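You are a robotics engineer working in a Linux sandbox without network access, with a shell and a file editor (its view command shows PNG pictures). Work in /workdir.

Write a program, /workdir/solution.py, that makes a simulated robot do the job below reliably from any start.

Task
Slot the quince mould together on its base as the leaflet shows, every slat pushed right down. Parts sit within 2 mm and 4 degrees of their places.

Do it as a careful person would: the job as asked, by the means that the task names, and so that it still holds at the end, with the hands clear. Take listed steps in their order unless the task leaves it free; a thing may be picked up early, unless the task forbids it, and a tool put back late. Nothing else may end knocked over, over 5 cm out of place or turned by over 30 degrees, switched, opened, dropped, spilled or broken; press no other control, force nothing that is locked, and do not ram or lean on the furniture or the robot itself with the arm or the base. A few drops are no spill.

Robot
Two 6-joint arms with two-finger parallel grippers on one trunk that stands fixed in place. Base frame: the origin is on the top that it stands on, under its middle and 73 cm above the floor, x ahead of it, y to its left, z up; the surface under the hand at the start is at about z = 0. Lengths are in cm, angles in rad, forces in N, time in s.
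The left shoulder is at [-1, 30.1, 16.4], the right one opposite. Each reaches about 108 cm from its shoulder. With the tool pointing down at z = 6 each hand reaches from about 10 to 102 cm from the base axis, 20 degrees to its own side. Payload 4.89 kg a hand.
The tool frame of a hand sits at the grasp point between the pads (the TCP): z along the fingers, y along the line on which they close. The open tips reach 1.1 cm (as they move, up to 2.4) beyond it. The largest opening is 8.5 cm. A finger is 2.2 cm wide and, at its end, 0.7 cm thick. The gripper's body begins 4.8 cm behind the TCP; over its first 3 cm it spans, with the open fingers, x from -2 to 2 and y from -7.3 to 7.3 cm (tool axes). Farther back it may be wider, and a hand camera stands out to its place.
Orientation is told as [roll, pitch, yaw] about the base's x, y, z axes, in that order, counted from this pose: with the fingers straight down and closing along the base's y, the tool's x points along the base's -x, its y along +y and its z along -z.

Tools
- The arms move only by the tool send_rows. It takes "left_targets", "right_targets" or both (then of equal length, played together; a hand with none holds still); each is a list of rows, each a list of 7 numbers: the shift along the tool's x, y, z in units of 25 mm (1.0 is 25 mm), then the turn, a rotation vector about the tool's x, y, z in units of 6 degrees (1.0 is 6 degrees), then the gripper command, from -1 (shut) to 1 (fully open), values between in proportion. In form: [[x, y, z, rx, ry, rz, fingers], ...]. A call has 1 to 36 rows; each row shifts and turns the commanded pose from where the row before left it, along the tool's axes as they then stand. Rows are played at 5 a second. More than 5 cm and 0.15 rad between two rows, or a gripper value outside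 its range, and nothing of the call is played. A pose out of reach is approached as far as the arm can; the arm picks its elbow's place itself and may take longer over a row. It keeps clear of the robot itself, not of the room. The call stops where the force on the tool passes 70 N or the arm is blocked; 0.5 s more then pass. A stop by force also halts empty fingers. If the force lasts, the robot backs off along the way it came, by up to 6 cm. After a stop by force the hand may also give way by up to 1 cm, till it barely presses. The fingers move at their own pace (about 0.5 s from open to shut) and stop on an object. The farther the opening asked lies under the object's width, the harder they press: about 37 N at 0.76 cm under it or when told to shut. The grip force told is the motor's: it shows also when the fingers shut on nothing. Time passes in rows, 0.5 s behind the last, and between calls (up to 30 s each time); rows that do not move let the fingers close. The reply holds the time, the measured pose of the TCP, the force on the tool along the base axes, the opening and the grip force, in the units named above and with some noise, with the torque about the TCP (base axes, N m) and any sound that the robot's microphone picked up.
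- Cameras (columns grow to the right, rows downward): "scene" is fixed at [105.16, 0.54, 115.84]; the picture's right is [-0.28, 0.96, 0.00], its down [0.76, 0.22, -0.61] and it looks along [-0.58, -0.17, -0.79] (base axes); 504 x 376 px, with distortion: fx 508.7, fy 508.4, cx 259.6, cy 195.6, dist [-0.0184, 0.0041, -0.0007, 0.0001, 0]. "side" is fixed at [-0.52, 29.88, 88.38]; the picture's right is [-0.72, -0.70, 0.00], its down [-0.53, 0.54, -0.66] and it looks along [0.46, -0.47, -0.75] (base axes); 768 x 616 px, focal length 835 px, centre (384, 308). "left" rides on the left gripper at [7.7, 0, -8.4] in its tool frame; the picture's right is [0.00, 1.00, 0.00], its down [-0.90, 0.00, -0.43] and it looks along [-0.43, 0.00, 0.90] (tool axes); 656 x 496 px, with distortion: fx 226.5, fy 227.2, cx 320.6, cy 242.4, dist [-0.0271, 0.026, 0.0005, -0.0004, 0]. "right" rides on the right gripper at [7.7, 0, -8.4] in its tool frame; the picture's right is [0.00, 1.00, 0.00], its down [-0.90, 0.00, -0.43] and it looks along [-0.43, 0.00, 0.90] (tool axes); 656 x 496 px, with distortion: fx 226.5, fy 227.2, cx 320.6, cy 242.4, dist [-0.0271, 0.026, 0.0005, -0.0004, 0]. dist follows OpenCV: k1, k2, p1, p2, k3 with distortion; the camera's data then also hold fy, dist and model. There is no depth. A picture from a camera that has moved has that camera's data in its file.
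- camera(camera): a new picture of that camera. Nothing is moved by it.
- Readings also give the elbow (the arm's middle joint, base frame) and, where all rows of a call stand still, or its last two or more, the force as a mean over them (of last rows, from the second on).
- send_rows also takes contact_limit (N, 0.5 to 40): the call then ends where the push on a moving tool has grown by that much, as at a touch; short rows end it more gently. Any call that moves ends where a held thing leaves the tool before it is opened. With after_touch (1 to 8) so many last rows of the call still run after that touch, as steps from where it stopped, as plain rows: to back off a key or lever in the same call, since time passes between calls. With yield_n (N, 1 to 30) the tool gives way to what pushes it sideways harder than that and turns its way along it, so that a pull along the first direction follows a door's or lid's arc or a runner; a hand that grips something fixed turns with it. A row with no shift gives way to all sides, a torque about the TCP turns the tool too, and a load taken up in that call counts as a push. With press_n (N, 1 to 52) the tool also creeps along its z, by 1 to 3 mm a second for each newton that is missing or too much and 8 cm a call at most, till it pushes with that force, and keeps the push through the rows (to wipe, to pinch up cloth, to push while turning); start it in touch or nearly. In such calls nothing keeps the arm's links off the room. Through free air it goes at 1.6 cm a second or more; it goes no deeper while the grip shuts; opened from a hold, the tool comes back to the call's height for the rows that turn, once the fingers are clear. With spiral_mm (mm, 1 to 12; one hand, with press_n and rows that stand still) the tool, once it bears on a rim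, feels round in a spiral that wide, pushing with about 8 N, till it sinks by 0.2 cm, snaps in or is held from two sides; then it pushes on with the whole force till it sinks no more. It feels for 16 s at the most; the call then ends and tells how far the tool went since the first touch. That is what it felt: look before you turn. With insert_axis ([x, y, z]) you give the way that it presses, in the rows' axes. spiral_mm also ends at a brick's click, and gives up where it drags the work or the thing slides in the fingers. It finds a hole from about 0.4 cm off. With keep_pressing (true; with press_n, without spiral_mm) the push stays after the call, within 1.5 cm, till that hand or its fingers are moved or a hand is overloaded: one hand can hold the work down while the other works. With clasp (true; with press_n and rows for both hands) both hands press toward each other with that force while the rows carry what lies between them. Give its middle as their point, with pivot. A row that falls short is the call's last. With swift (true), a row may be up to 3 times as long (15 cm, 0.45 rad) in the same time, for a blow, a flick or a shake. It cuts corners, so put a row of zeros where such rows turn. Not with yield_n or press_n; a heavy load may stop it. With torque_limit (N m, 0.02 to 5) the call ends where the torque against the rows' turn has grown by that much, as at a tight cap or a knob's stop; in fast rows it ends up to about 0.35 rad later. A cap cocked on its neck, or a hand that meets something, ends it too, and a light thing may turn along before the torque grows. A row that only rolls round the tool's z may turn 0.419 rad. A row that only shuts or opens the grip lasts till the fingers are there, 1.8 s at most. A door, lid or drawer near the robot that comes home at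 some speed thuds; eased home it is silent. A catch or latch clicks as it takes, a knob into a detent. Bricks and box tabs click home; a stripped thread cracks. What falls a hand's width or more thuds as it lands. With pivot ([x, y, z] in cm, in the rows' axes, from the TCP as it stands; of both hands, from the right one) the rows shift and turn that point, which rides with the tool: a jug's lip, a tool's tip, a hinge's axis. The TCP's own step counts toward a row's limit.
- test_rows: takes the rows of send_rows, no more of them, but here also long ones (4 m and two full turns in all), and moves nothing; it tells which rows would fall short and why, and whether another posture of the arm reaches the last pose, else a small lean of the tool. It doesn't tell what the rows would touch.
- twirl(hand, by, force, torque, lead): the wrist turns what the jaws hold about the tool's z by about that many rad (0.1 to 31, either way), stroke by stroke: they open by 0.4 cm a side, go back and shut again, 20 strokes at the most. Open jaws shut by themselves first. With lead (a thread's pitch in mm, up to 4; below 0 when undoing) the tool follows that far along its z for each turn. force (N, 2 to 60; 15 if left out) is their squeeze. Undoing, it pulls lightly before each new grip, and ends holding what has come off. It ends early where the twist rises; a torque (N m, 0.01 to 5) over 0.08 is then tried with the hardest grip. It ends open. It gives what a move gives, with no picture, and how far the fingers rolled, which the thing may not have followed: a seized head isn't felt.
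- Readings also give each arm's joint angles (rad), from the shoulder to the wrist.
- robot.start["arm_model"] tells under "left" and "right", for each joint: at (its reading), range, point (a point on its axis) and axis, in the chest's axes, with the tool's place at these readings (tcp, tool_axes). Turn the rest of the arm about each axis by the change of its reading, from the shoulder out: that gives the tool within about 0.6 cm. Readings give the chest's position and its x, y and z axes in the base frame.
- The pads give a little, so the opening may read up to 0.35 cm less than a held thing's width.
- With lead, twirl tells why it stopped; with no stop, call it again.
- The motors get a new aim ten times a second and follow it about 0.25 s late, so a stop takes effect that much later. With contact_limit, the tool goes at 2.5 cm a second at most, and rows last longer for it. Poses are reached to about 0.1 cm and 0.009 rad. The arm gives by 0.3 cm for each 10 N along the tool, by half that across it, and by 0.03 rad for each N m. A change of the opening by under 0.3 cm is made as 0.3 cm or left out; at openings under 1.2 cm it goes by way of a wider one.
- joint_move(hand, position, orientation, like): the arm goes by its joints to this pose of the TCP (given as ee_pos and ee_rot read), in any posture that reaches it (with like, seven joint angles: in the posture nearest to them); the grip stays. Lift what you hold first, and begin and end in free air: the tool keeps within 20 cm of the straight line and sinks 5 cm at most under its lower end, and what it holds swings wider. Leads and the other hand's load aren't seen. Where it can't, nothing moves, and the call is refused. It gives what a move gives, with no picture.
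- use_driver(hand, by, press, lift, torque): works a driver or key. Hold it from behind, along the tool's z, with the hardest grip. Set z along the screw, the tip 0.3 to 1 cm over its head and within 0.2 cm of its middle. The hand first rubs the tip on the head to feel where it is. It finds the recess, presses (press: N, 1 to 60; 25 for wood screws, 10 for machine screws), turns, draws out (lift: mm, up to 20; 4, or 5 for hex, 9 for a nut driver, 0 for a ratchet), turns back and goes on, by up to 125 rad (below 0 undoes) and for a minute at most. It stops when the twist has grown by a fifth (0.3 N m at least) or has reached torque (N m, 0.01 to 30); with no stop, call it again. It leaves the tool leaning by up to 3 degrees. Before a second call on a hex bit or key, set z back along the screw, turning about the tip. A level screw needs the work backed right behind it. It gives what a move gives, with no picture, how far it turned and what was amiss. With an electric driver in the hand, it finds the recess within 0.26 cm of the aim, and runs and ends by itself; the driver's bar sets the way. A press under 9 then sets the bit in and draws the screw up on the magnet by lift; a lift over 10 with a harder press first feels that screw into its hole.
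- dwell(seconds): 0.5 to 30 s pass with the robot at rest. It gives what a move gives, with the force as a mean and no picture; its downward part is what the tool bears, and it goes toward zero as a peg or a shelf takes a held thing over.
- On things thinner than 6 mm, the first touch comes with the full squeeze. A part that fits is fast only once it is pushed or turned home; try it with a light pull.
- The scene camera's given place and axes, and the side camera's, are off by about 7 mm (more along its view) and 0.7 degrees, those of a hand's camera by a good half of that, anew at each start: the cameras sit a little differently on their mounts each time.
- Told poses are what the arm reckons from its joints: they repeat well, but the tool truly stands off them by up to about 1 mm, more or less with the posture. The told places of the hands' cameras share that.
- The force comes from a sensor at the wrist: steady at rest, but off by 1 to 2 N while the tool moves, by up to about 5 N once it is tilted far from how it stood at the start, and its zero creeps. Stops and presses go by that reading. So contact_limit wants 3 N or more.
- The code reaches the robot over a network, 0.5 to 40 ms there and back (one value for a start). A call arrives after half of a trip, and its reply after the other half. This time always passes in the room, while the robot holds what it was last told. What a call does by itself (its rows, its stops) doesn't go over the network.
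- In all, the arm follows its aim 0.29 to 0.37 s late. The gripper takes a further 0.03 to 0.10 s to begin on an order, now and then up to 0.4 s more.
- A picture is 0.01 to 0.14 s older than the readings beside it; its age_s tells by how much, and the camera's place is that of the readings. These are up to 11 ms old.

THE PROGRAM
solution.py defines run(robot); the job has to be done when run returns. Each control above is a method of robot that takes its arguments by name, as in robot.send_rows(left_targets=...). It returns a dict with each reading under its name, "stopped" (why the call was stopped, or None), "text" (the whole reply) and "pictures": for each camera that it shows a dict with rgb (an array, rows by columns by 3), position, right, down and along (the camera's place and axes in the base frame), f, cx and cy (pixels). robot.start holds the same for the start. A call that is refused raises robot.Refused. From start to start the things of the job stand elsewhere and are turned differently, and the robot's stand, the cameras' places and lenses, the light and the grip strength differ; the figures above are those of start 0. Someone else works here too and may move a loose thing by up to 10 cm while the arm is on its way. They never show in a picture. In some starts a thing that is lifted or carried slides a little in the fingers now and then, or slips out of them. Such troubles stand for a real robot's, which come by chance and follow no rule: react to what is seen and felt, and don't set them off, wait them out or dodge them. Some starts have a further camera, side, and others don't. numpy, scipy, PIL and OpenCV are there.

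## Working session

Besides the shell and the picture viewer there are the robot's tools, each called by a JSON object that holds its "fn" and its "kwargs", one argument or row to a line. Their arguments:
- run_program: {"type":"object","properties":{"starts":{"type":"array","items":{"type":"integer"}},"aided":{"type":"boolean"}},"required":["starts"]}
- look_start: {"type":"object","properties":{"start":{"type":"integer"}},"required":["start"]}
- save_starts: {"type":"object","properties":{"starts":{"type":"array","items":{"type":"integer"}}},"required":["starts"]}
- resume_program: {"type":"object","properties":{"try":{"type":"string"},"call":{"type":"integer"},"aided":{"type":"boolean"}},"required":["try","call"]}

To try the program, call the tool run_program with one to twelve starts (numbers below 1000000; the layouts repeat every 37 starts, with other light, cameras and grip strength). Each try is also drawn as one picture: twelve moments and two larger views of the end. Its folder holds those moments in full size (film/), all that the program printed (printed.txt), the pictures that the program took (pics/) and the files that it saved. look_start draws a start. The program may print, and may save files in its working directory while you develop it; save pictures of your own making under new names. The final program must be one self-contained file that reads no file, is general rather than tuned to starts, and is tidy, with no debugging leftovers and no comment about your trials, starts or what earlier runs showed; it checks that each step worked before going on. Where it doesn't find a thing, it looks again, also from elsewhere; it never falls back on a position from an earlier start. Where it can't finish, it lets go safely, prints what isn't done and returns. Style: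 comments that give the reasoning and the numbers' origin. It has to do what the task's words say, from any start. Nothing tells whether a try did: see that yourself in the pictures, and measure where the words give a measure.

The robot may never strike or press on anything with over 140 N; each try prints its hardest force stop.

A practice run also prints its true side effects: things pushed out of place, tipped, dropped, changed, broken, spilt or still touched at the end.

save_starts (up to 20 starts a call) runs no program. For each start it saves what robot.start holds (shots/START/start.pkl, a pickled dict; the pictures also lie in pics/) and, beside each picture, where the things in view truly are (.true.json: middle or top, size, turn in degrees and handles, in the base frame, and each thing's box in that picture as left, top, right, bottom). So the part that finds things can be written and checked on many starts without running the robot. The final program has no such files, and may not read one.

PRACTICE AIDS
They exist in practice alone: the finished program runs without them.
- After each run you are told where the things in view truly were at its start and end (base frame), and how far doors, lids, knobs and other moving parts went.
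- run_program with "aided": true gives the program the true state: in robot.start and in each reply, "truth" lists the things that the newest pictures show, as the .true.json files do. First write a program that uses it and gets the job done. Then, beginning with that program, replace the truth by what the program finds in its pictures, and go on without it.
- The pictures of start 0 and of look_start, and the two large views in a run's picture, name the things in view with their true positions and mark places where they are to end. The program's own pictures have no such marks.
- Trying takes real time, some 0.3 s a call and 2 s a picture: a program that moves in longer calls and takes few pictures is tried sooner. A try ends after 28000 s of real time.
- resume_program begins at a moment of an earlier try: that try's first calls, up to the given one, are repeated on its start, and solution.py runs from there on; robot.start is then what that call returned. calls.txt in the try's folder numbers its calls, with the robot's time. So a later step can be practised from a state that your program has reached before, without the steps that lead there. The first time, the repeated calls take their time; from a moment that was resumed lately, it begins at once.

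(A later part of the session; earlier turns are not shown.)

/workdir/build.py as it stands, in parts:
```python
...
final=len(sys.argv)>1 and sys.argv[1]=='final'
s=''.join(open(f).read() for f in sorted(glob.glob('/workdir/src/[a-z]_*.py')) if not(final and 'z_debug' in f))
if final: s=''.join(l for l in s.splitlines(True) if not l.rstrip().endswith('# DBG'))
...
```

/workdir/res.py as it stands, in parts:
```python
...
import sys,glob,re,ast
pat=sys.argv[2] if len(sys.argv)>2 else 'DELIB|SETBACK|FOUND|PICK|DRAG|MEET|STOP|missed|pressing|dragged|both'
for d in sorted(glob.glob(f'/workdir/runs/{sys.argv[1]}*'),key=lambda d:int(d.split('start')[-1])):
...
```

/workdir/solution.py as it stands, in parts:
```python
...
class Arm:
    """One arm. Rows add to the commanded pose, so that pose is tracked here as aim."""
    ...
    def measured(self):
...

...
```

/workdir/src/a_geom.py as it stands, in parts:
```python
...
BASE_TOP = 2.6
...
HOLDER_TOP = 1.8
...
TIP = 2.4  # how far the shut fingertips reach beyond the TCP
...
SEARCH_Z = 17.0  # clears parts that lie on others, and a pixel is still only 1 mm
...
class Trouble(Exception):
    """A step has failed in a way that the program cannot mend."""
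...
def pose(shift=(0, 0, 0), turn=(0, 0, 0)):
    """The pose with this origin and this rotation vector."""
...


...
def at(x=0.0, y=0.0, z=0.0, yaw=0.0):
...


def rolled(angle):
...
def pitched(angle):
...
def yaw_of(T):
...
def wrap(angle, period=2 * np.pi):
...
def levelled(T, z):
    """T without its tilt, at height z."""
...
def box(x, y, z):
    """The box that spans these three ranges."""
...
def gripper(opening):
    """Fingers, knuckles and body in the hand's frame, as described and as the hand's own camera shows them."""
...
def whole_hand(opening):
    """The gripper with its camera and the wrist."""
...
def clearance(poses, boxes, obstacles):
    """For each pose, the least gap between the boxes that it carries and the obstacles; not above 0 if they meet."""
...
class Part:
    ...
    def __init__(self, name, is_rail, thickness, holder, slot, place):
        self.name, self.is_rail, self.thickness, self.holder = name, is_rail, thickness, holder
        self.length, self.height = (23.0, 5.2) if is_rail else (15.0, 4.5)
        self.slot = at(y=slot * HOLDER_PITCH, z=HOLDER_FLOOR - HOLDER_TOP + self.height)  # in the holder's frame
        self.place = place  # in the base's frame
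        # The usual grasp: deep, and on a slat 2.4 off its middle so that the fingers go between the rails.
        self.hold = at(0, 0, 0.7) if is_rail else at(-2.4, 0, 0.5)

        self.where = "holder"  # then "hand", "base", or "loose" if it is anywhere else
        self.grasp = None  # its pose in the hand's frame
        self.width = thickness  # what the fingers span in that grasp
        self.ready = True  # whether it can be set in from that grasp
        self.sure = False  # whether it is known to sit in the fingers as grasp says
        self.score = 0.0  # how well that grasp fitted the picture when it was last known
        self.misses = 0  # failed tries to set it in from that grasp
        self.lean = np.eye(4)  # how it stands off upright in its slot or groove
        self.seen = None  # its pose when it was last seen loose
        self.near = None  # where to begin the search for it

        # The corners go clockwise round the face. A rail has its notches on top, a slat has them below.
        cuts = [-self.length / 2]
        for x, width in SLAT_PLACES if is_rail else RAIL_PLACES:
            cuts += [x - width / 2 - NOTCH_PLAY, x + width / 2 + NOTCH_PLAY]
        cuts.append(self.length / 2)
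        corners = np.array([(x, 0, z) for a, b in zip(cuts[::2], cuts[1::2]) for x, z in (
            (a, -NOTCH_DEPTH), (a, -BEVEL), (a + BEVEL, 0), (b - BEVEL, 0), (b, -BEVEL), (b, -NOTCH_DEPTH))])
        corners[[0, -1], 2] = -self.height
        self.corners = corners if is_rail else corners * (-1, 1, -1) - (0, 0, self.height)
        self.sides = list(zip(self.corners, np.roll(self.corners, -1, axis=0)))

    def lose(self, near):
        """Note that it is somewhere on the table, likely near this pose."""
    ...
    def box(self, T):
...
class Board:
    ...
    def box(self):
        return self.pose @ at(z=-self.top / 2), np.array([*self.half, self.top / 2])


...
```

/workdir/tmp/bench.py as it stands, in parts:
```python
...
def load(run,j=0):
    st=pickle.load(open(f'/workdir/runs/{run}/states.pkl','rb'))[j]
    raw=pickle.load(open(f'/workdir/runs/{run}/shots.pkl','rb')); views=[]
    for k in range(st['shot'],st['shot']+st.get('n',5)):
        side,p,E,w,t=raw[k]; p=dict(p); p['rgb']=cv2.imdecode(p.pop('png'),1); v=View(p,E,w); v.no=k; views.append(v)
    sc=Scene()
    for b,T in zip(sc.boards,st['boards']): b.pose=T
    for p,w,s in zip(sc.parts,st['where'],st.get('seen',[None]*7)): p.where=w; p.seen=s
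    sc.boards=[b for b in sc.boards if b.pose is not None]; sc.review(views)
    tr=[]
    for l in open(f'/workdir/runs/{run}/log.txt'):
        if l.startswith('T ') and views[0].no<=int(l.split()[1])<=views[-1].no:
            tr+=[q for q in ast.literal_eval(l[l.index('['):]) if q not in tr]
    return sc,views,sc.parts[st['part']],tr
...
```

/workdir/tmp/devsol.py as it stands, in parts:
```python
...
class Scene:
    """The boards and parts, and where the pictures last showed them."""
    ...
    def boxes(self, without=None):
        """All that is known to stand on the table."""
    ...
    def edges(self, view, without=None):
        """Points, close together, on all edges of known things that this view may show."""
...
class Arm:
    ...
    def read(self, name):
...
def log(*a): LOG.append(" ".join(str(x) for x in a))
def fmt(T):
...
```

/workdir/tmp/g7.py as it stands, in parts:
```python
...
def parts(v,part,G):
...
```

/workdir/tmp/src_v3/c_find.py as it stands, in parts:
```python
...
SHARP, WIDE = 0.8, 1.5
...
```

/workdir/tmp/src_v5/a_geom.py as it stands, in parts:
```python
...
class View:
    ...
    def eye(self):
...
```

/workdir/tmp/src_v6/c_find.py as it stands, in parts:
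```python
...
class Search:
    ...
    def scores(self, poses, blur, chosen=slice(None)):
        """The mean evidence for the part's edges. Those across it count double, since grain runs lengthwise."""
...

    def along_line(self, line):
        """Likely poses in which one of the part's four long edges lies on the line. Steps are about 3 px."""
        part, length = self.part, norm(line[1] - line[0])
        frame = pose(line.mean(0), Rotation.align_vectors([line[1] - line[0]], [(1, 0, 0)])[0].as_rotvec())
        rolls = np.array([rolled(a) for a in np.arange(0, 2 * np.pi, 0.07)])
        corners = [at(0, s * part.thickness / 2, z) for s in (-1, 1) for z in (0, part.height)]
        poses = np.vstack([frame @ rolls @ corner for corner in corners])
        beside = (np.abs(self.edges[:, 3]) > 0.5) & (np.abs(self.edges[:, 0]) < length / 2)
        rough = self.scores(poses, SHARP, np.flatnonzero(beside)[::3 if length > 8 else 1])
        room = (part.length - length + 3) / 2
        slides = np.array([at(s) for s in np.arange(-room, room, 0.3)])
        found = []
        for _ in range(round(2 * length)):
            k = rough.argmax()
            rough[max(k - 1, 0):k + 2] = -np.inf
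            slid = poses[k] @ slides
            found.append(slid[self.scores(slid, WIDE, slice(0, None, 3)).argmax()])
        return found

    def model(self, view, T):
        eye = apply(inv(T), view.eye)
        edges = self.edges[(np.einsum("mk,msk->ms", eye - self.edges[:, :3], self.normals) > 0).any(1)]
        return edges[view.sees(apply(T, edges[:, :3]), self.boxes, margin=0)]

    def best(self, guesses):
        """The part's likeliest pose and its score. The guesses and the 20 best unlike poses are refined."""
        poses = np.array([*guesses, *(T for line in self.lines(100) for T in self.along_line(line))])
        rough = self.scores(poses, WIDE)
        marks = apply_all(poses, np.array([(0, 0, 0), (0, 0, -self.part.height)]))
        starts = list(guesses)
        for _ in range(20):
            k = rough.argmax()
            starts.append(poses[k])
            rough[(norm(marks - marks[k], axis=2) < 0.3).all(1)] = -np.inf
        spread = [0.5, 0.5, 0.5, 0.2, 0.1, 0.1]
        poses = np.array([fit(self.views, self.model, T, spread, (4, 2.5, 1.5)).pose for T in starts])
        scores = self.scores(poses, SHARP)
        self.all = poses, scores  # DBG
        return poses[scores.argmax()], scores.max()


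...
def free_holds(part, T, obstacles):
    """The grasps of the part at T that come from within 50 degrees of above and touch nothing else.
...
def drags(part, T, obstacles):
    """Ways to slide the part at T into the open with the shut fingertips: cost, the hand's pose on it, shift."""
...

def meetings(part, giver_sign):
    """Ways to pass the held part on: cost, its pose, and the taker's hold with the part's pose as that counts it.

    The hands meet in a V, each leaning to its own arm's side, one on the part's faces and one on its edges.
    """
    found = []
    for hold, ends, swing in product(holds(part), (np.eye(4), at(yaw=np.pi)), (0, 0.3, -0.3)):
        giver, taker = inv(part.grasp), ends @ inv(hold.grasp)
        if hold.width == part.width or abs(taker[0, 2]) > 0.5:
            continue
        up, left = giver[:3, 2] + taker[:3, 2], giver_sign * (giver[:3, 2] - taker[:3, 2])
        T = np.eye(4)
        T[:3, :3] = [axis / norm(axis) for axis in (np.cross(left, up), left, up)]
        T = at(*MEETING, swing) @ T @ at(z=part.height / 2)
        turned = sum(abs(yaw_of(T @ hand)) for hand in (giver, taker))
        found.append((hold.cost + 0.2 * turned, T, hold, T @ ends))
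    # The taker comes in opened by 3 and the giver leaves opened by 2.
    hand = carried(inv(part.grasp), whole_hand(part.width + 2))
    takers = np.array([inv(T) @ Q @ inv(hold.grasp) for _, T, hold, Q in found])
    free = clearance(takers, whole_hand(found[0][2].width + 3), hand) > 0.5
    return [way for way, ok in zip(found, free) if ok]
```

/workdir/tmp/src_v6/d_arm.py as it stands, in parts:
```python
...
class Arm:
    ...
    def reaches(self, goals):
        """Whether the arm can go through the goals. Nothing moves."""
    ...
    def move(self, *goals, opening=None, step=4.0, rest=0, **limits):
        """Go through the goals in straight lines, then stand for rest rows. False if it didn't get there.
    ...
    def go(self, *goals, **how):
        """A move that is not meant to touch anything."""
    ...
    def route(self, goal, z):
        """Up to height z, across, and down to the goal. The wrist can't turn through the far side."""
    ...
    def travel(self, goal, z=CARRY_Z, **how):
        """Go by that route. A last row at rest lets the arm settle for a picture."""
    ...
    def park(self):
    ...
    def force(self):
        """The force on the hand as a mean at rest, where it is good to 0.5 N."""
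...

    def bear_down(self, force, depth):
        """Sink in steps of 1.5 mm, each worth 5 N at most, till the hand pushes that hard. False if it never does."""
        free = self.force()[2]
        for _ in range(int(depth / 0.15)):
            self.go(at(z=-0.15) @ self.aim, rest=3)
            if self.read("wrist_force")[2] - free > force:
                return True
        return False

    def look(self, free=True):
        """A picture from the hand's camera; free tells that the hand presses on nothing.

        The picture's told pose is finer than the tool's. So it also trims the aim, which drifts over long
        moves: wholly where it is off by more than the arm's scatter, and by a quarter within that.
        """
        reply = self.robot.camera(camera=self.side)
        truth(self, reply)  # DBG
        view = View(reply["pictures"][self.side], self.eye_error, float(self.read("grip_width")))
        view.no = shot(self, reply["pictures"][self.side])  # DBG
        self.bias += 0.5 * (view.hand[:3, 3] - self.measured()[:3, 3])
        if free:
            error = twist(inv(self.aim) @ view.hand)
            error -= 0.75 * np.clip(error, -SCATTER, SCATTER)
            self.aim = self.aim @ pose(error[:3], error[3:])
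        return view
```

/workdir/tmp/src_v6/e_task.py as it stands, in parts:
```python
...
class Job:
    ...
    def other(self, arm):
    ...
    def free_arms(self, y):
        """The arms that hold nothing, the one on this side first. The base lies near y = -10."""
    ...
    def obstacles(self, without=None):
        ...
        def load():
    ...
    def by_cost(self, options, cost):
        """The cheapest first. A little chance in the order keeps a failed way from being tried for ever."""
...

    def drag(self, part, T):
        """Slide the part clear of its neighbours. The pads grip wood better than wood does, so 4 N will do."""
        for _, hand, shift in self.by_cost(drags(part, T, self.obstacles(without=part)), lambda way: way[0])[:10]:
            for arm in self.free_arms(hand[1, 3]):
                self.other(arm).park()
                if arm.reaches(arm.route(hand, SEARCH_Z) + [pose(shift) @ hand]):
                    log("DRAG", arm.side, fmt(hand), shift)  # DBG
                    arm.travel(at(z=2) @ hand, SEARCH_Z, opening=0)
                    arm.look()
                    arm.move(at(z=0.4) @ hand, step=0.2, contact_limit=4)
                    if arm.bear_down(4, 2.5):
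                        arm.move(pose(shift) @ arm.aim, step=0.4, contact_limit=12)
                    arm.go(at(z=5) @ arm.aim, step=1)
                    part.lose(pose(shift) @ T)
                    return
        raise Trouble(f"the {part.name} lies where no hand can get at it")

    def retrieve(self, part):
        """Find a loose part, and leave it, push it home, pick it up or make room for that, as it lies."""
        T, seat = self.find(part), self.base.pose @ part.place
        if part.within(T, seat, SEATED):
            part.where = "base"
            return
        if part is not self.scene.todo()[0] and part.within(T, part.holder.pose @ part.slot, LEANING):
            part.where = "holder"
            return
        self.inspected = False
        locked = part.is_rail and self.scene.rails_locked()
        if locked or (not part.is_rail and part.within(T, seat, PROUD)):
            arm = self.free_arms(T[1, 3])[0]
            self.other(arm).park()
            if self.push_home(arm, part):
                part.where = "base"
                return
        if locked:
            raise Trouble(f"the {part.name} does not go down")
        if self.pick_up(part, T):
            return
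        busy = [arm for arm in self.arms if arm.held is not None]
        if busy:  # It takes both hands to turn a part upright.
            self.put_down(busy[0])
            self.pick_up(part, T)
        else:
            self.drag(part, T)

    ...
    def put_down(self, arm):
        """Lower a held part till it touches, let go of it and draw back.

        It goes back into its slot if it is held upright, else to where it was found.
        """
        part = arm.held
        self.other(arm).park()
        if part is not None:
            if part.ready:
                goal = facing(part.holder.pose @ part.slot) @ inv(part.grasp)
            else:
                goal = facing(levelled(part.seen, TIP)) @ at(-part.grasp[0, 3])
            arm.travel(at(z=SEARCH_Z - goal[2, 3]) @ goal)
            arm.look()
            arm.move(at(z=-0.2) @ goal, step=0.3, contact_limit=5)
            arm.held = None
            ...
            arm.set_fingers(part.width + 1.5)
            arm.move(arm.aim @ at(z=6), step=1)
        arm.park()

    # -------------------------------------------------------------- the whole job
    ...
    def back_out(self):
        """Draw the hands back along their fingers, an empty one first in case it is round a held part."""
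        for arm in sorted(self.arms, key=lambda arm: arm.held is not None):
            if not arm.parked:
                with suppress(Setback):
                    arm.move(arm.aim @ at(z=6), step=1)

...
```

```bash
cd /workdir && cat > tmp/ed.py <<'E'
import sys; sys.path.insert(0,'tmp'); from sub import sub
s=open('src/c_find.py').read()
old=s[s.index('    def along_line(self, line):'):s.index('    def model(self, view, T):')]
new='''    def on_line(self, line):
        """Likely poses in which an outer edge of the part lies on the line. Steps are about 3 px."""
        part, length, x = self.part, norm(line[1] - line[0]), self.edges[:, 0]
        frame = pose(line.mean(0), Rotation.align_vectors([line[1] - line[0]], [(1, 0, 0)])[0].as_rotvec())
        rolls = frame @ np.array([rolled(a) for a in np.arange(0, 2 * np.pi, 0.07)])
        faces = [at(y=s * part.thickness / 2) for s in (-1, 1)]

        def lay(corners, nearby, shifts, count):
            # The roll is judged by the edges near the line, the shifts by all.
            poses = np.vstack([rolls @ corner @ face for corner in corners for face in faces])
            rough = self.scores(poses, SHARP, np.flatnonzero(nearby)[::3 if length > 8 else 1])
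            for _ in range(count):
                k = rough.argmax()
                rough[max(k - 1, 0):k + 2] = -np.inf
                shifted = poses[k] @ np.array(shifts)
                yield shifted[self.scores(shifted, WIDE, slice(0, None, 3)).argmax()]

        room = (part.length - length + 3) / 2
        yield from lay([at(), at(z=part.height)], (np.abs(self.edges[:, 3]) > 0.5) & (np.abs(x) < length / 2),
                       [at(s) for s in np.arange(-room, room, 0.3)], round(2 * length))
        if -1.5 < length - part.height < 0.5:  # It may be an end. So short a line can point 0.08 rad off.
            end = at(part.length / 2, 0, part.height / 2)
            swings = product((-0.3, 0, 0.3), np.linspace(-0.08, 0.08, 7), np.linspace(-0.05, 0.05, 5))
            yield from lay([pitched(s * np.pi / 2) @ end for s in (-1, 1)], x < 4 - part.length / 2,
                           [inv(end) @ pose((0, 0, z), (0, a, b)) @ end for z, a, b in swings], 3)

'''
sub('c_find.py',old,new)
sub('c_find.py','self.along_line(line)','self.on_line(line)')
E
python3 tmp/ed.py; python3 build.py && python3 build.py final && cd tmp && python3 bench.py t1 034_start74:3 034_start74:4 034_start74:6 034_start74:7 034_start74:8 034_start74:9 021_start0:2 034_start75:3 034_start75:1 034_start76:1 | cut -c1-190
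```

```text
ok  034_start74:3 first thin slat [ 31.1 -24.7   0.1] yaw 1 tilt 91 s 0.147 true 0.147 far 0.030 gap 2.0 dist 7 ([31.1, -24.8, 0.3], 1.0, 90) 20s 332M
BAD 034_start74:4 first thin slat [53.1  0.7  7. ] yaw -18 tilt 112 s 0.031 true -1.000 far 0.031 gap 5.5 dist 14 ([31.1, -24.8, 0.3], 1.0, 90) 18s 346M
ok  034_start74:6 first thin slat [ 31.1 -24.7   0.2] yaw 1 tilt 89 s 0.134 true 0.134 far 0.032 gap 2.0 dist 3 ([31.1, -24.8, 0.3], 1.0, 90) 20s 345M
ok  034_start74:7 first thin slat [ 30.  -24.7   0.1] yaw 0 tilt 92 s 0.139 true 0.139 far 0.035 gap 2.0 dist 6 ([30.0, -24.8, 0.3], 1.0, 90) 21s 345M
BAD 034_start74:8 first thin slat [33.7 -7.7  6.2] yaw -89 tilt 160 s 0.030 true -1.000 far 0.030 gap -0.5 dist 13 ([30.0, -24.8, 0.3], 1.0, 90) 19s 373M
ok  034_start74:9 first thin slat [ 30.  -24.7   0.3] yaw 0 tilt 89 s 0.125 true 0.125 far 0.032 gap 2.0 dist 7 ([30.0, -24.8, 0.3], 1.0, 90) 21s 350M
ok  021_start0:2 middle rail [32.3  6.5  0.7] yaw 2 tilt 78 s 0.126 true 0.126 far 0.005 gap 2.0 dist 4 ([32.3, 6.6, 0.8], 3.0, 78) 30s 449M
ok  034_start75:3 first thin slat [ 31.2 -30.9   2. ] yaw 15 tilt 89 s 0.064 true 0.064 far 0.052 gap -0.8 dist 6 ([31.1, -30.9, 2.1], 15.0, 90) 18s 399M
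ok  034_start75:1 first thin slat [ 32.8 -29.4   3.8] yaw 11 tilt 33 s 0.033 true 0.033 far 0.017 gap -0.0 dist 12 ([32.7, -29.5, 3.8], 11.0, 35) 20s 377M
ok  034_start76:1 middle rail [32.7  7.2  2.6] yaw -0 tilt 70 s 0.076 true 0.076 far -0.006 gap 1.3 dist 10 ([32.8, 7.3, 2.8], 0.0, 75) 29s 420M
```

```bash
cd /workdir && rm -f tmp/bench_t2.pkl && (cd tmp && nohup python3 bench.py t2 > bench_t2.txt 2>&1 &) ; sleep 2; grep -n "def drags" -A24 src/c_find.py | head -5; grep -E "DRAG|FOUND" runs/034_start76/log.txt | cut -c1-140 | sed -n '1,8p;44,56p'
```

```text
209:def drags(part, T, obstacles):
210-    """Ways to slide the part at T into the open with the shut fingertips: cost, the hand's pose on it, shift."""
211-    middle, half = part.box(T)
212-    up = np.argmax(np.abs(middle[2, :3]))
213-    top = middle[:3, 3] + middle[:3, up] * half[up] * np.sign(middle[2, up])
FOUND middle rail [15, 16, 17, 18, 19, 20] (33.22 7.18 2.69 | -74.6 0.2 179.8) 0.131
DRAG left (33.22 7.26 5.38 | 0.0 0.0 -0.2) [-9.5    0.038  0.   ]
FOUND middle rail [22, 23, 24, 25, 26, 27] (32.72 7.14 2.52 | -67.4 1.7 -179.8) 0.07
DRAG left (32.71 7.26 5.20 | 0.0 0.0 0.2) [-7.   -0.03  0.  ]
FOUND middle rail [29, 30, 31, 32, 33, 34] (32.70 7.28 2.65 | -74.8 0.4 179.7) 0.097
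DRAG left (32.70 7.35 5.34 | 0.0 0.0 -0.3) [-7.     0.038  0.   ]
FOUND middle rail [36, 37, 38, 39, 40, 41] (32.85 7.31 2.66 | -74.8 0.4 179.8) 0.104
DRAG left (32.84 7.39 5.35 | 0.0 0.0 -0.2) [-7.     0.029  0.   ]
DRAG left (30.90 8.00 5.21 | 0.0 0.0 1.0) [-6.999 -0.118  0.   ]
FOUND middle rail [169, 170, 171, 172, 173, 174] (31.06 7.94 2.53 | -77.0 0.1 -179.1) 0.127
DRAG left (31.05 8.01 5.22 | 0.0 0.0 0.9) [-6.999 -0.108  0.   ]
FOUND middle rail [176, 177, 178, 179, 180, 181] (30.61 7.93 2.53 | -77.2 0.2 -179.0) 0.133
DRAG left (30.61 8.00 5.22 | 0.0 0.0 1.0) [-6.999 -0.125  0.   ]
FOUND middle rail [183, 184, 185, 186, 187, 188] (30.56 8.01 2.53 | -77.8 0.2 -178.6) 0.134
DRAG left (30.56 8.07 5.22 | 0.0 0.0 1.4) [-6.998 -0.173  0.   ]
FOUND middle rail [190, 191, 192, 193, 194, 195] (28.46 7.93 2.53 | -77.1 0.2 -178.9) 0.142
DRAG left (28.46 8.00 5.22 | 0.0 0.0 1.1) [-4.999 -0.095  0.   ]
FOUND middle rail [197, 198, 199, 200, 201, 202] (23.85 7.89 2.51 | -77.2 0.3 -178.7) 0.167
FOUND second end slat [253, 254, 255, 256, 257, 258] (30.92 -41.84 3.05 | -0.3 0.2 -10.0) 0.1
```

```bash
cd /workdir && cat > tmp/ed.py <<'E'
import sys; sys.path.insert(0,'tmp'); from sub import sub
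s=open('src/c_find.py').read()
old=s[s.index('def drags(part, T, obstacles):'):s.index('def meetings(')]
new='''def behind(body, heading, obstacles):
    """Poses of the shut hand 0.7 behind the box body, as seen along heading, each with its cost.

    The tips are 0.2 over the table or a board, which leaves 0.4 of the thinnest part to bear on.
    They push best in the part's middle, and with the broad back of a finger.
    """
    backs = np.array([at(x) for x in np.arange(-16, 0, 0.1)])
    found = []
    for ground, side, turn in product((0, HOLDER_TOP, BASE_TOP), (0, 0.8, -0.8, 1.6, -1.6), (np.pi / 2, 0)):
        yaw = wrap(heading + turn, np.pi)
        hands = at(*body[0][:2, 3], ground + 0.2 + TIP, heading) @ backs @ at(0, side, 0, yaw - heading)
        meets = clearance(at(z=0.2) @ hands, gripper(0)[:2], [body]) < 0
        hand = hands[meets.argmax() - 7]
        if meets.any() and clearance(hand[None], whole_hand(0), obstacles + [body])[0] > 0.1:
            found.append((0.1 * ground + 0.4 * abs(side) + 0.3 * (turn == 0), hand))
    return found


def pushes(part, T, obstacles):
    """Ways to push the part at T into the open, lengthwise or sideways: cost, the hand's first pose, and its shift."""
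    body = part.box(T)
    flat = at(*body[0][:2, 3], part.thickness / 2, yaw_of(T)) @ rolled(np.pi / 2) @ at(z=part.height / 2)
    found = []
    for heading in yaw_of(T) + np.arange(4) * np.pi / 2:
        ahead, starts = at(yaw=heading)[:3, 0], behind(body, heading, obstacles)
        for distance in (3, 5.5, 8, 11, 14):
            way = np.array([pose(s * ahead) for s in np.linspace(0, distance + 0.7, 12)])
            starts = [(cost, hand) for cost, hand in starts if clearance(way @ hand, whole_hand(0), obstacles).min() > 0]
            # The part touches things already, so what counts is that it goes no deeper into any of them.
            gaps = [np.minimum(clearance(way, [body], [thing]), 0) for thing in obstacles]
            if not starts or any(gap.min() < gap[0] - 0.5 for gap in gaps):
                break
            # A part that leans on a board comes down flat only once its middle is past that board.
            after = free_holds(part, pose(distance * ahead) @ T, obstacles)
            after = after or free_holds(part, pose(max(distance - part.length / 2 + 2, 0) * ahead) @ flat, obstacles)
            # If no push frees it, the longest is best. Nearer to the robot than 20, a hand hardly reaches it.
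            worth = min(hold.cost for hold, _, _ in after) + 0.15 * distance if after else 9 - 0.1 * distance
            worth += 0.2 * max(20 - T[0, 3] - distance * ahead[0], 0)
            found += [(worth + cost, hand, way[-1, :3, 3]) for cost, hand in sorted(starts, key=lambda s: s[0])[:2]]
    return found


'''
sub('c_find.py',old,new)
s=open('src/e_task.py').read()
old=s[s.index('    def drag(self, part, T):'):s.index('    def retrieve(')]
new='''    def push_clear(self, part, T):
        """Push the part clear of its neighbours, in steps of 1.5.

        It slides at under 1 N. At 2 N it has jammed, and a holder would soon go along: then another way is tried.
        """
        def cost(way):
            return way[0] + 5 * max(part.jammed @ way[2] / norm(way[2]), 0)

        for _, hand, shift in self.by_cost(pushes(part, T, self.obstacles(without=part)), cost):
            end, ahead = pose(shift) @ hand, shift / norm(shift)
            for arm in self.free_arms(hand[1, 3]):
                self.other(arm).park()
                if not arm.reaches(arm.route(hand, SEARCH_Z) + [end, levelled(end, SEARCH_Z)]):
                    continue
                log("PUSH", arm.side, fmt(hand), shift)  # DBG
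                arm.travel(at(z=3) @ hand, SEARCH_Z, opening=0)
                arm.look()
                arm.go(hand, step=0.2, contact_limit=4)
                free, part.jammed = arm.force(), np.zeros(3)
                for share in np.linspace(0, 1, int(norm(shift) / 1.5) + 2)[1:]:
                    done = arm.move(pose(share * shift) @ hand, step=0.4, rest=3, contact_limit=6)
                    log("  pushing", done, arm.read("wrist_force") - free)  # DBG
                    if not done or (free - arm.read("wrist_force")) @ ahead > 2:
                        part.jammed = ahead
                        break
                part.lose(pose(share * shift) @ T)
                arm.go(pose(-0.5 * ahead) @ arm.aim, at(z=5) @ pose(-0.5 * ahead) @ arm.aim, step=1)
                return
        raise Trouble(f"the {part.name} lies where no hand can get at it")

'''
sub('e_task.py',old,new)
sub('e_task.py','self.drag(part, T)','self.push_clear(part, T)')
sub('e_task.py','''        """Draw the hands back along their fingers, an empty one first in case it is round a held part."""
''','''        """Draw the hands back along their fingers, an empty one first in case it is round a held part.

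        Far over on the other side, the other arm may be in the way of that. Then the hand moves toward its own.
        """
''')
sub('e_task.py','''                    arm.move(arm.aim @ at(z=6), step=1)

    def run''','''                    if not arm.move(arm.aim @ at(z=6), step=1):
                        arm.move(at(y=5 * arm.sign) @ arm.aim, step=0.4, contact_limit=4)

    def run''')
sub('a_geom.py','''        self.near = None  # where to begin the search for it
''','''        self.near = None  # where to begin the search for it
        self.jammed = np.zeros(3)  # the direction in which it would not slide when it was last pushed
''')
sub('a_geom.py','''        return self.pose @ at(z=-self.top / 2), np.array([*self.half, self.top / 2])''','''        """It goes on below the table's top, since nothing can slip under it."""
        return self.pose @ at(z=-self.top), np.array([*self.half, self.top])''')
s=open('src/d_arm.py').read()
sub('d_arm.py',s[s.index('    def bear_down('):s.index('    def look(')],'')
E
python3 tmp/ed.py; sed -i 's/PICK|DRAG/PICK|PUSH|pushing/' res.py; cat res.py | head -20
cat > tmp/p2.py <<'E'
# plan pushes on the recorded states in which a drag was made
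import sys,glob,types,pickle,re,time,numpy as np
np.set_printoptions(precision=1,suppress=True,linewidth=200)
s=''.join(open(f).read() for f in sorted(glob.glob('/workdir/src/[a-z]_*.py'))); D=types.ModuleType('m'); exec(compile(s,'src','exec'),D.__dict__)
globals().update({k:v for k,v in D.__dict__.items() if not k.startswith('__')})
for run in sys.argv[1:]:
    L=[l for l in open(f'/workdir/runs/{run}/log.txt') if re.match('FOUND|DRAG|PICK|PUSH',l)]; j=-1; n=0
    S=pickle.load(open(f'/workdir/runs/{run}/states.pkl','rb'))
    for l,nx in zip(L,L[1:]+['DRAG']):
        j+=l.startswith('FOUND')
        if not(l.startswith('FOUND') and nx.startswith(('DRAG','PUSH'))): continue
        n+=1
        if n>7: break
        st=S[j]; sc=Scene()
        for b,T in zip(sc.boards,st['boards']): b.pose=T
        for p,w in zip(sc.parts,st['where']): p.where=w
        part=sc.parts[st['part']]; v=[float(x) for x in re.findall(r'-?\d+\.\d+',l[l.index('('):])]
        T=np.eye(4); T[:3,:3]=Rotation.from_euler('xyz',v[3:6],degrees=True).as_matrix(); T[:3,3]=v[:3]; T=T@at(z=part.height/2)
        sc.leaflet=[(at(45.5,-10)@pitched(0.35)@at(10,0,13),np.array([10,23,16]))]
        obs=sc.boxes(without=part)+[box((-50,150),(-100,100),(-10,0)),box((-9,7),(22,38),(0,24)),box((-9,7),(-38,-22),(0,24))]
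        t=time.time(); W=sorted(pushes(part,T,obs),key=lambda w:w[0])
        print(run,j,part.name,np.array(v[:6]),'holds',len(free_holds(part,T,obs)),'ways',len(W),'%.0fs'%(time.time()-t))
        for c,h,sh in W[:1]+[w for w in W if w[2]@W[0][2]<0.5*norm(w[2])*norm(W[0][2])][:1]: print('     %.1f'%c,fmt(h),sh[:2])
E
python3 tmp/p2.py 034_start74 034_start75 034_start76 034_start77 021_start0 021_start6 2>&1 | cut -c1-150
```

```text
"""python3 res.py RUN [grep]: the story of each try of a run"""
import sys,glob,re,ast
pat=sys.argv[2] if len(sys.argv)>2 else 'DELIB|SETBACK|FOUND|PICK|PUSH|pushing|MEET|STOP|missed|pressing|dragged|both'
for d in sorted(glob.glob(f'/workdir/runs/{sys.argv[1]}*'),key=lambda d:int(d.split('start')[-1])):
    try: L=open(d+'/log.txt').read().split('\n')
    except Exception: print(d,'no log'); continue
    print('==',d.split('/')[-1],open(d+'/printed.txt').read().strip()[-300:])
    for l in L:
        if re.search(pat,l) and not l.startswith('T '): print('  ',l[:170])
034_start74 2 first thin slat [  33.1   -24.68    0.23   91.3     0.9  -178.8 ] holds 0 ways 12 5s
     3.2 (42.40 -24.49 2.60 | 0.0 0.0 1.2) [-8.698 -0.182]
     9.0 (23.80 -24.87 2.60 | 0.0 0.0 1.2) [3.699 0.077]
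034_start74 6 first thin slat [  38.29  -12.45    5.84 -141.6     5.3   -86.1 ] holds 0 ways 0 2s
034_start74 8 first thin slat [ 34.24  -5.8    4.62 171.8   -0.4   90.4 ] holds 0 ways 0 2s
034_start74 9 first thin slat [ 34.27 -11.64   4.62 171.5   -0.1   90.6 ] holds 0 ways 0 2s
034_start75 2 first thin slat [  32.81  -29.39    3.67   35.5     0.3  -168.9 ] holds 0 ways 14 7s
     2.3 (42.38 -28.33 5.20 | 0.0 0.0 -78.9) [-8.537 -1.675]
     5.7 (23.84 -31.97 4.40 | 0.0 0.0 11.1) [6.084 1.194]
034_start75 3 first thin slat [ 32.9  -37.41   3.04  -1.3    0.5   14.9 ] holds 0 ways 8 5s
     1.9 (41.48 -33.47 4.40 | 0.0 0.0 14.9) [-5.992 -1.594]
034_start75 5 first thin slat [  31.16  -30.78    1.98   87.3    -0.5  -165.5 ] holds 0 ways 14 6s
     2.1 (39.97 -28.50 4.40 | 0.0 0.0 -75.5) [-6.003 -1.552]
     8.9 (22.16 -33.11 4.40 | 0.0 0.0 14.5) [6.003 1.552]
034_start76 0 middle rail [ 33.22   7.18   2.69 -74.6    0.2  179.8 ] holds 0 ways 0 3s
034_start76 1 middle rail [  32.72    7.14    2.52  -67.4     1.7  -179.8 ] holds 0 ways 0 3s
034_start76 2 middle rail [ 32.7    7.28   2.65 -74.8    0.4  179.7 ] holds 0 ways 0 3s
034_start76 3 middle rail [ 32.85   7.31   2.66 -74.8    0.4  179.8 ] holds 0 ways 0 3s
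034_start76 4 middle rail [ 32.69   7.33   2.65 -75.1    0.3  179.8 ] holds 0 ways 0 3s
034_start76 5 middle rail [ 32.7    7.34   2.63 -74.7    0.3  179.8 ] holds 0 ways 0 3s
034_start76 6 middle rail [ 32.7    7.35   2.63 -74.8    0.4  179.8 ] holds 0 ways 0 3s
034_start77 0 first thin slat [  35.25  -25.35    2.51   76.2    -0.   -174.5 ] holds 0 ways 12 6s
     2.5 (44.51 -24.46 4.40 | 0.0 0.0 5.5) [-6.171 -0.594]
     9.2 (25.99 -26.24 4.40 | 0.0 0.0 5.5) [3.683 0.355]
034_start77 1 first thin slat [  32.24  -25.71    2.46   83.2     3.3  -172.9 ] holds 0 ways 14 7s
     1.8 (41.77 -24.52 4.40 | 0.0 0.0 -82.9) [-3.672 -0.457]
     8.9 (23.01 -26.86 4.40 | 0.0 0.0 7.1) [6.152 0.766]
034_start77 2 first thin slat [  29.43  -25.99    2.2  -108.9   -10.8     7.1 ] holds 0 ways 10 5s
     2.4 (38.86 -24.82 4.40 | 0.0 0.0 -82.9) [-3.672 -0.457]
034_start77 3 first thin slat [  28.23  -25.94    1.39 -123.7    -1.1     4.5 ] holds 0 ways 8 6s
     2.3 (37.20 -25.23 4.40 | 0.0 0.0 -85.5) [-3.689 -0.29 ]
034_start77 4 first thin slat [  27.17  -26.18    1.23  125.      0.2  -172.4 ] holds 0 ways 8 5s
     2.6 (36.20 -25.78 4.40 | 0.0 0.0 -82.4) [-3.667 -0.489]
034_start77 5 first thin slat [  26.28  -26.44    1.15 -121.7     0.1     9.9 ] holds 0 ways 8 6s
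     2.6 (35.38 -25.66 4.40 | 0.0 0.0 -80.1) [-3.645 -0.636]
021_start0 0 middle rail [32.88  6.34  1.38 58.5   0.1   2.5 ] holds 0 ways 0 2s
021_start0 1 middle rail [32.43  6.34  1.17 67.1  -0.2   2.2 ] holds 0 ways 0 2s
021_start0 4 middle rail [  32.34    6.48    0.72  -77.5     0.   -177.8 ] holds 0 ways 0 1s
021_start0 5 middle rail [  29.91    6.5     0.2   -89.5    -0.   -177.4 ] holds 0 ways 12 6s
     2.9 (43.20 7.10 2.60 | 0.0 0.0 2.6) [-6.194 -0.281]
     9.0 (16.62 5.90 2.60 | 0.0 0.0 2.6) [3.696 0.168]
021_start6 1 second thin slat [ 32.92 -40.47   2.06  91.2   -0.1   -1.2 ] holds 0 ways 20 8s
     2.5 (23.82 -40.28 4.40 | 0.0 0.0 88.8) [ 8.698 -0.182]
     2.8 (42.22 -40.66 4.40 | 0.0 0.0 -1.2) [-8.698  0.182]
021_start6 3 second thin slat [ 33.25 -39.98   2.07  91.2    0.     3.1 ] holds 0 ways 20 8s
     2.5 (42.24 -39.49 4.40 | 0.0 0.0 -86.9) [-8.687 -0.47 ]
     2.8 (23.96 -40.48 4.40 | 0.0 0.0 3.1) [8.687 0.47 ]
```

```bash
cd /workdir && for s in 034_start76 021_start0 034_start74 034_start79; do grep -h "^leaflet" runs/$s/log.txt 2>/dev/null| head -4 | cut -c1-80; grep -h -m1 -o "('mould leaflet[^)]*)" runs/$s/log.txt 2>/dev/null; done; grep -h "^leaflet" runs/03[23]*/log.txt | awk '{printf "%.1f[%.0f,%.0f] ",$2,$3,$4}'; echo; python3 dbg.py 2 1 034_start76:16,18 >/dev/null
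```

```text
leaflet 46.613 -28.737000000000066 9.755189999999763
leaflet 46.774 -30.45600000000006 11.783999999999722
leaflet 46.68544563915313 -24.34324369940161 10.315291969345527
leaflet 46.576659493029084 -21.945376391728576 9.874895943761782
('mould leaflet', [55.7, -9.3, 13.3], -90.0, 0)
leaflet 46.56700000000001 -31.29685000000004 11.243999999999716
leaflet 46.471000000000004 -31.823600000000013 9.960999999999771
leaflet 46.4143595330734 -24.46973847140924 9.839864202597127
leaflet 46.42193536875101 -19.956885295412025 9.743114704587821
('mould leaflet', [55.5, -10.0, 13.3], -90.0, 0)
leaflet 46.43300000000001 -30.59800000000007 9.661999999999722
leaflet 46.149000000000015 -29.57820000000007 9.365999999999772
leaflet 46.35398998000317 -29.71502604514628 5.824257191719269
leaflet 46.43952242210351 -27.33221968845773 9.483949227591904
('mould leaflet', [55.5, -10.0, 13.3], -90.0, 0)
50.8[-31,10] 51.4[-30,10] 46.5[-31,11] 46.7[-32,10] 46.5[-30,-2] 47.5[-32,9] 47.7[-32,9] 46.5[-30,11] 46.6[-30,10] 41.2[-31,8] 41.9[-33,7] 47.2[-32,9] 47.3[-32,9] 41.8[-32,12] 40.9[-31,10] 41.4[-30,9] 41.6[-29,11] 52.2[-39,1] 52.5[-40,1] 52.0[-39,0] 46.8[-25,14] 47.2[-26,16] 46.6[-31,10] 46.6[-31,11] 41.5[-30,11] 41.7[-29,11] 47.3[-33,8] 47.1[-33,7] 46.0[-32,9] 46.4[-31,10] 46.5[-16,9] 46.8[-32,10] 46.2[-30,9] 46.2[-31,8] 46.2[-31,8] 46.9[-29,10] 47.2[-29,10] 47.9[-29,13] 47.3[-29,13] 46.3[-31,10] 46.6[-31,10] 46.9[-31,10] 46.2[-30,8] 46.8[-29,11] 47.0[-28,13] 47.2[-30,10] 46.3[-29,8] 46.7[-31,9] 46.7[-31,10] 47.7[-26,14] 47.6[-26,14] 41.1[-30,11] 41.4[-30,10] 
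```

View /workdir/tmp/a.png

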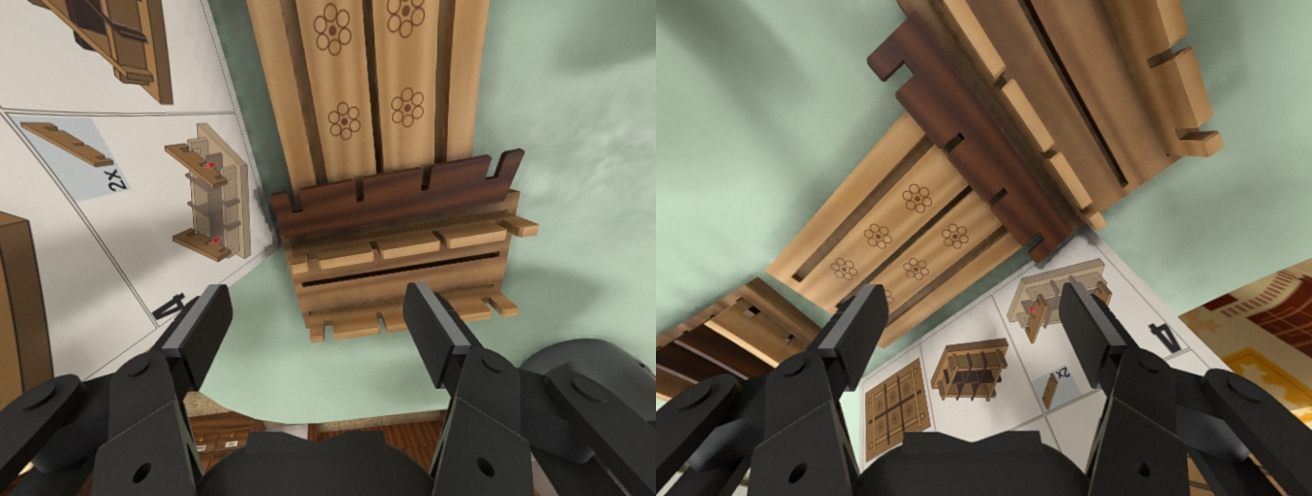

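```bash
cd /workdir; grep -n "" runs/034_start76/calls.txt | sed -n '58,84p' | tr '\n' ';'; echo; grep -E "^T 2[01] |^DRAG" runs/034_start76/log.txt | cut -c1-330 | head -3; wc -l tmp/bench_t2.txt
```

```text
58:58 85.4 s send_rows;59:59 85.4 s camera;60:60 85.5 s test_rows;61:61 88.7 s send_rows;62:62 88.7 s camera;63:63 118.7 s test_rows;64:64 120.6 s send_rows;65:65 120.6 s camera;66:66 123.1 s send_rows;67:67 124.3 s send_rows;68:68 125.8 s send_rows;69:69 127.2 s send_rows;70:70 132.7 s send_rows;71:71 134.3 s send_rows;72:72 134.4 s test_rows;73:73 136.6 s send_rows;74:74 136.6 s camera;75:75 136.7 s test_rows;76:76 140.2 s send_rows;77:77 140.2 s camera;78:78 140.2 s test_rows;79:79 142.7 s send_rows;80:80 142.7 s camera;81:81 142.7 s test_rows;82:82 146.2 s send_rows;83:83 146.2 s camera;84:84 146.3 s test_rows;
T 20 88.7 hand (33.99 14.99 17.03 | 0.2 -0.1 0.3) [('mould base', [34.3, -6.3, 1.3], -89.0, 0), ('side rail', [32.6, 21.2, 3.4], 0.0, 0), ('middle rail', [33.3, 7.2, 2.8], 0.0, 75), ('side rail', [32.6, 11.6, 3.4], 0.0, 0), ('end slat', [33.4, -27.7, 3.1], -10.0, 0), ('thin slat', [32.6, -32.4, 3.1], -10.0, 0), ('thin slat', [31
DRAG left (33.22 7.26 5.38 | 0.0 0.0 -0.2) [-9.5    0.038  0.   ]
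T 21 120.6 hand (33.21 7.25 7.42 | -0.1 0.1 -0.1) [('mould base', [34.3, -6.3, 1.3], -89.0, 0), ('side rail', [32.6, 21.2, 3.4], 0.0, 0), ('middle rail', [33.3, 7.2, 2.8], 0.0, 75), ('side rail', [32.6, 11.6, 3.4], 0.0, 0), ('end slat', [33.4, -27.7, 3.1], -10.0, 0), ('thin slat', [32.6, -32.4, 3.1], -10.0, 0), ('thin slat', [31
10 tmp/bench_t2.txt
```

```bash
cd /workdir && cp solution.py tmp/final_keep.py && python3 build.py && cat >> solution.py <<'E'

def run(robot):
    arm = Arm(robot, "left"); arm.opening = 0
    def show(tag):
        r = robot.camera(camera="left"); t = r["truth"]; t = t["things"] if isinstance(t, dict) else t
        print(tag, fmt(arm.measured()), arm.read("wrist_force"), [(q["name"][:11], q["centre"], q.get("tilt")) for q in t if q["name"] in ("middle rail", "rail holder", "mould base")])
    show("start")
    arm.move(at(z=-2.6) @ arm.aim, step=0.2, contact_limit=4); show("touch")
    for n, dx in ((3, -2), (3, 2), (6, -2), (6, 2), (12, -2), (12, 2), (6, -5)):
        arm.move(rest=6, press_n=n); arm.aim = arm.measured()
        print("   pressed", arm.read("wrist_force"), arm.reply["stopped"])
        arm.move(at(dx) @ arm.aim, step=0.25, rest=3, press_n=n); arm.aim = arm.measured(); show(f"n {n} dx {dx}")
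    print(arm.reply["text"][:1500])
E
```

```text
(no output)
```

{"fn": "resume_program", "kwargs": {
  "try": "034_start76",
  "call": 65,
  "aided": true
}}

```text
start 76: the program ran to its end; ended at 159 s after 24 calls; force stops 0; side effects: quince rail is still touched; picture: runs/035_start76/film.png
truly, at the start (base frame, cm): mould base middle [34.3, -6.3, 1.3], turned -89.0 degrees; side rail middle [32.6, 21.2, 3.4], turned 0.0 degrees; middle rail middle [32.6, 16.4, 3.4], turned 0.0 degrees; side rail middle [32.6, 11.6, 3.4], turned 0.0 degrees; end slat middle [33.4, -27.7, 3.1], turned -10.0 degrees; thin slat middle [32.6, -32.4, 3.1], turned -10.0 degrees; thin slat middle [31.8, -37.2, 3.1], turned -10.0 degrees; end slat middle [31.0, -41.9, 3.1], turned -10.0 degrees; mould leaflet middle [55.7, -9.3, 13.3], turned -90.0 degrees; rail holder middle [32.6, 16.4, 0.9], turned -90.0 degrees
truly, at the end (base frame, cm): mould base middle [34.3, -6.3, 1.3], turned -89.0 degrees; side rail middle [32.6, 21.2, 3.4], turned 0.0 degrees; middle rail middle [32.8, 7.3, 2.7], turned 0.0 degrees; side rail middle [32.6, 11.6, 3.4], turned 0.0 degrees; end slat middle [33.4, -27.7, 3.1], turned -10.0 degrees; thin slat middle [32.6, -32.4, 3.1], turned -10.0 degrees; thin slat middle [31.8, -37.2, 3.1], turned -10.0 degrees; end slat middle [31.0, -41.9, 3.1], turned -10.0 degrees; rail holder middle [32.6, 16.4, 0.9], turned -90.0 degrees; mould leaflet middle [55.7, -9.3, 13.3], turned -90.0 degrees; slat holder middle [32.2, -34.8, 0.9], turned -100.0 degrees
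.6, 16.4, 0.9], 0)]
touch (33.25 7.26 5.57 | 0.1 0.1 -0.1) [0.1 0.4 0.4] [('mould base', [34.3, -6.3, 1.3], 0), ('middle rail', [33.3, 7.2, 2.8], 75), ('rail holder', [32.6, 16.4, 0.9], 0)]
   pressed [-0.9  0.8  2.9] None
n 3 dx -2 (31.29 7.27 5.57 | -0.1 -0.1 -0.1) [1.6 0.3 2.8] [('mould base', [34.3, -6.3, 1.3], 0), ('middle rail', [32.8, 7.3, 2.8], 75), ('rail holder', [32.6, 16.4, 0.9], 0)]
   pressed [1.5 0.1 3.1] None
n 3 dx 2 (33.19 7.26 5.58 | -0.1 0.1 -0.2) [-2.1  0.8  3.4] [('mould base', [34.3, -6.3, 1.3], 0), ('middle rail', [34.5, 7.3, 2.8], 75), ('rail holder', [32.6, 16.4, 0.9], 0)]
   pressed [-2.4  0.9  6. ] None
n 6 dx -2 (31.43 7.28 5.56 | -0.1 -0.2 -0.1) [2.5 1.2 4.8] [('mould base', [34.3, -6.3, 1.3], 0), ('middle rail', [32.8, 7.3, 2.7], 75), ('rail holder', [32.6, 16.4, 0.9], 0)]
   pressed [0.4 0.4 5.3] None
n 6 dx 2 (33.24 7.29 5.57 | -0.1 0.1 -0.2) [-2.1  0.6  4.1] [('mould base', [34.3, -6.3, 1.3], 0), ('middle rail', [34.6, 7.3, 2.7], 75), ('rail holder', [32.6, 16.4, 0.9], 0)]
   pressed [-4.   2.2 11.9] None
n 12 dx -2 (31.62 7.30 5.53 | -0.1 -0.4 -0.1) [ 5.7  3.7 12.4] [('mould base', [34.3, -6.3, 1.3], 0), ('middle rail', [33.0, 7.3, 2.7], 75), ('rail holder', [32.6, 16.4, 0.9], 0)]
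   pressed [ 5.4  3.7 12.4] None
n 12 dx 2 (33.15 7.29 5.54 | 0.0 0.1 -0.2) [-6.4  3.2 12.6] [('mould base', [34.3, -6.3, 1.3], 0), ('middle rail', [34.5, 7.3, 2.7], 75), ('rail holder', [32.6, 16.4, 0.9], 0)]
   pressed [-2.7  1.2  6.3] None
n 6 dx -5 (28.35 7.27 5.55 | -0.2 -0.2 -0.1) [ 2.9 -0.3  5.7] [('mould base', [34.3, -6.3, 1.3], 0), ('middle rail', [32.8, 7.3, 2.7], 75), ('rail holder', [32.6, 16.4, 0.9], 0)]
clock: 159.2
left_ee_pos: [28.35, 7.27, 5.55]
left_ee_rot: [-0.003, -0.003, -0.002]
left_wrist_force: [2.9, -0.3, 5.7]
left_mean force: [2.98, 0.32, 5.63]
left_ft_torque: [0.01, -0.07, 0.02]
left_grip_width: 0.0
left_grasp_force: 18.8
left_joint angles: [0.668, 0.063, 0.0, 2.344, 2.412, 1.571, 0.667]
left_elbow: [7.69, 39.81, 58.81]
right_ee_pos: [51.75, -52.03, 30.01]
right_ee_rot: [-0.002, -0.002, 0.004]
right_wrist_force: [-0.3, -0.2, 0.3]
right_mean force: [-0.35, -0.21, 0.26]
right_ft_torque: [0.02, -0.04, 0.0]
right_grip_width: 0.0
right_grasp_force: 18.2
right_joint angles: [-0.506, -0.098, 0.0, 1.782, 1.688, 1.571, -0.51]
right_elbow: [2.72, -39.4, 58.71]
left joints allow a turn about the tool's z of: [3.665, -2.269]
chest position: [-0.0, 0.01, 16.39]
chest axes: [[1.0, 0.0, 0.0001], [0.0, 1.0, 0.0], [-0.0001, 0.0, 1.0]]
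```

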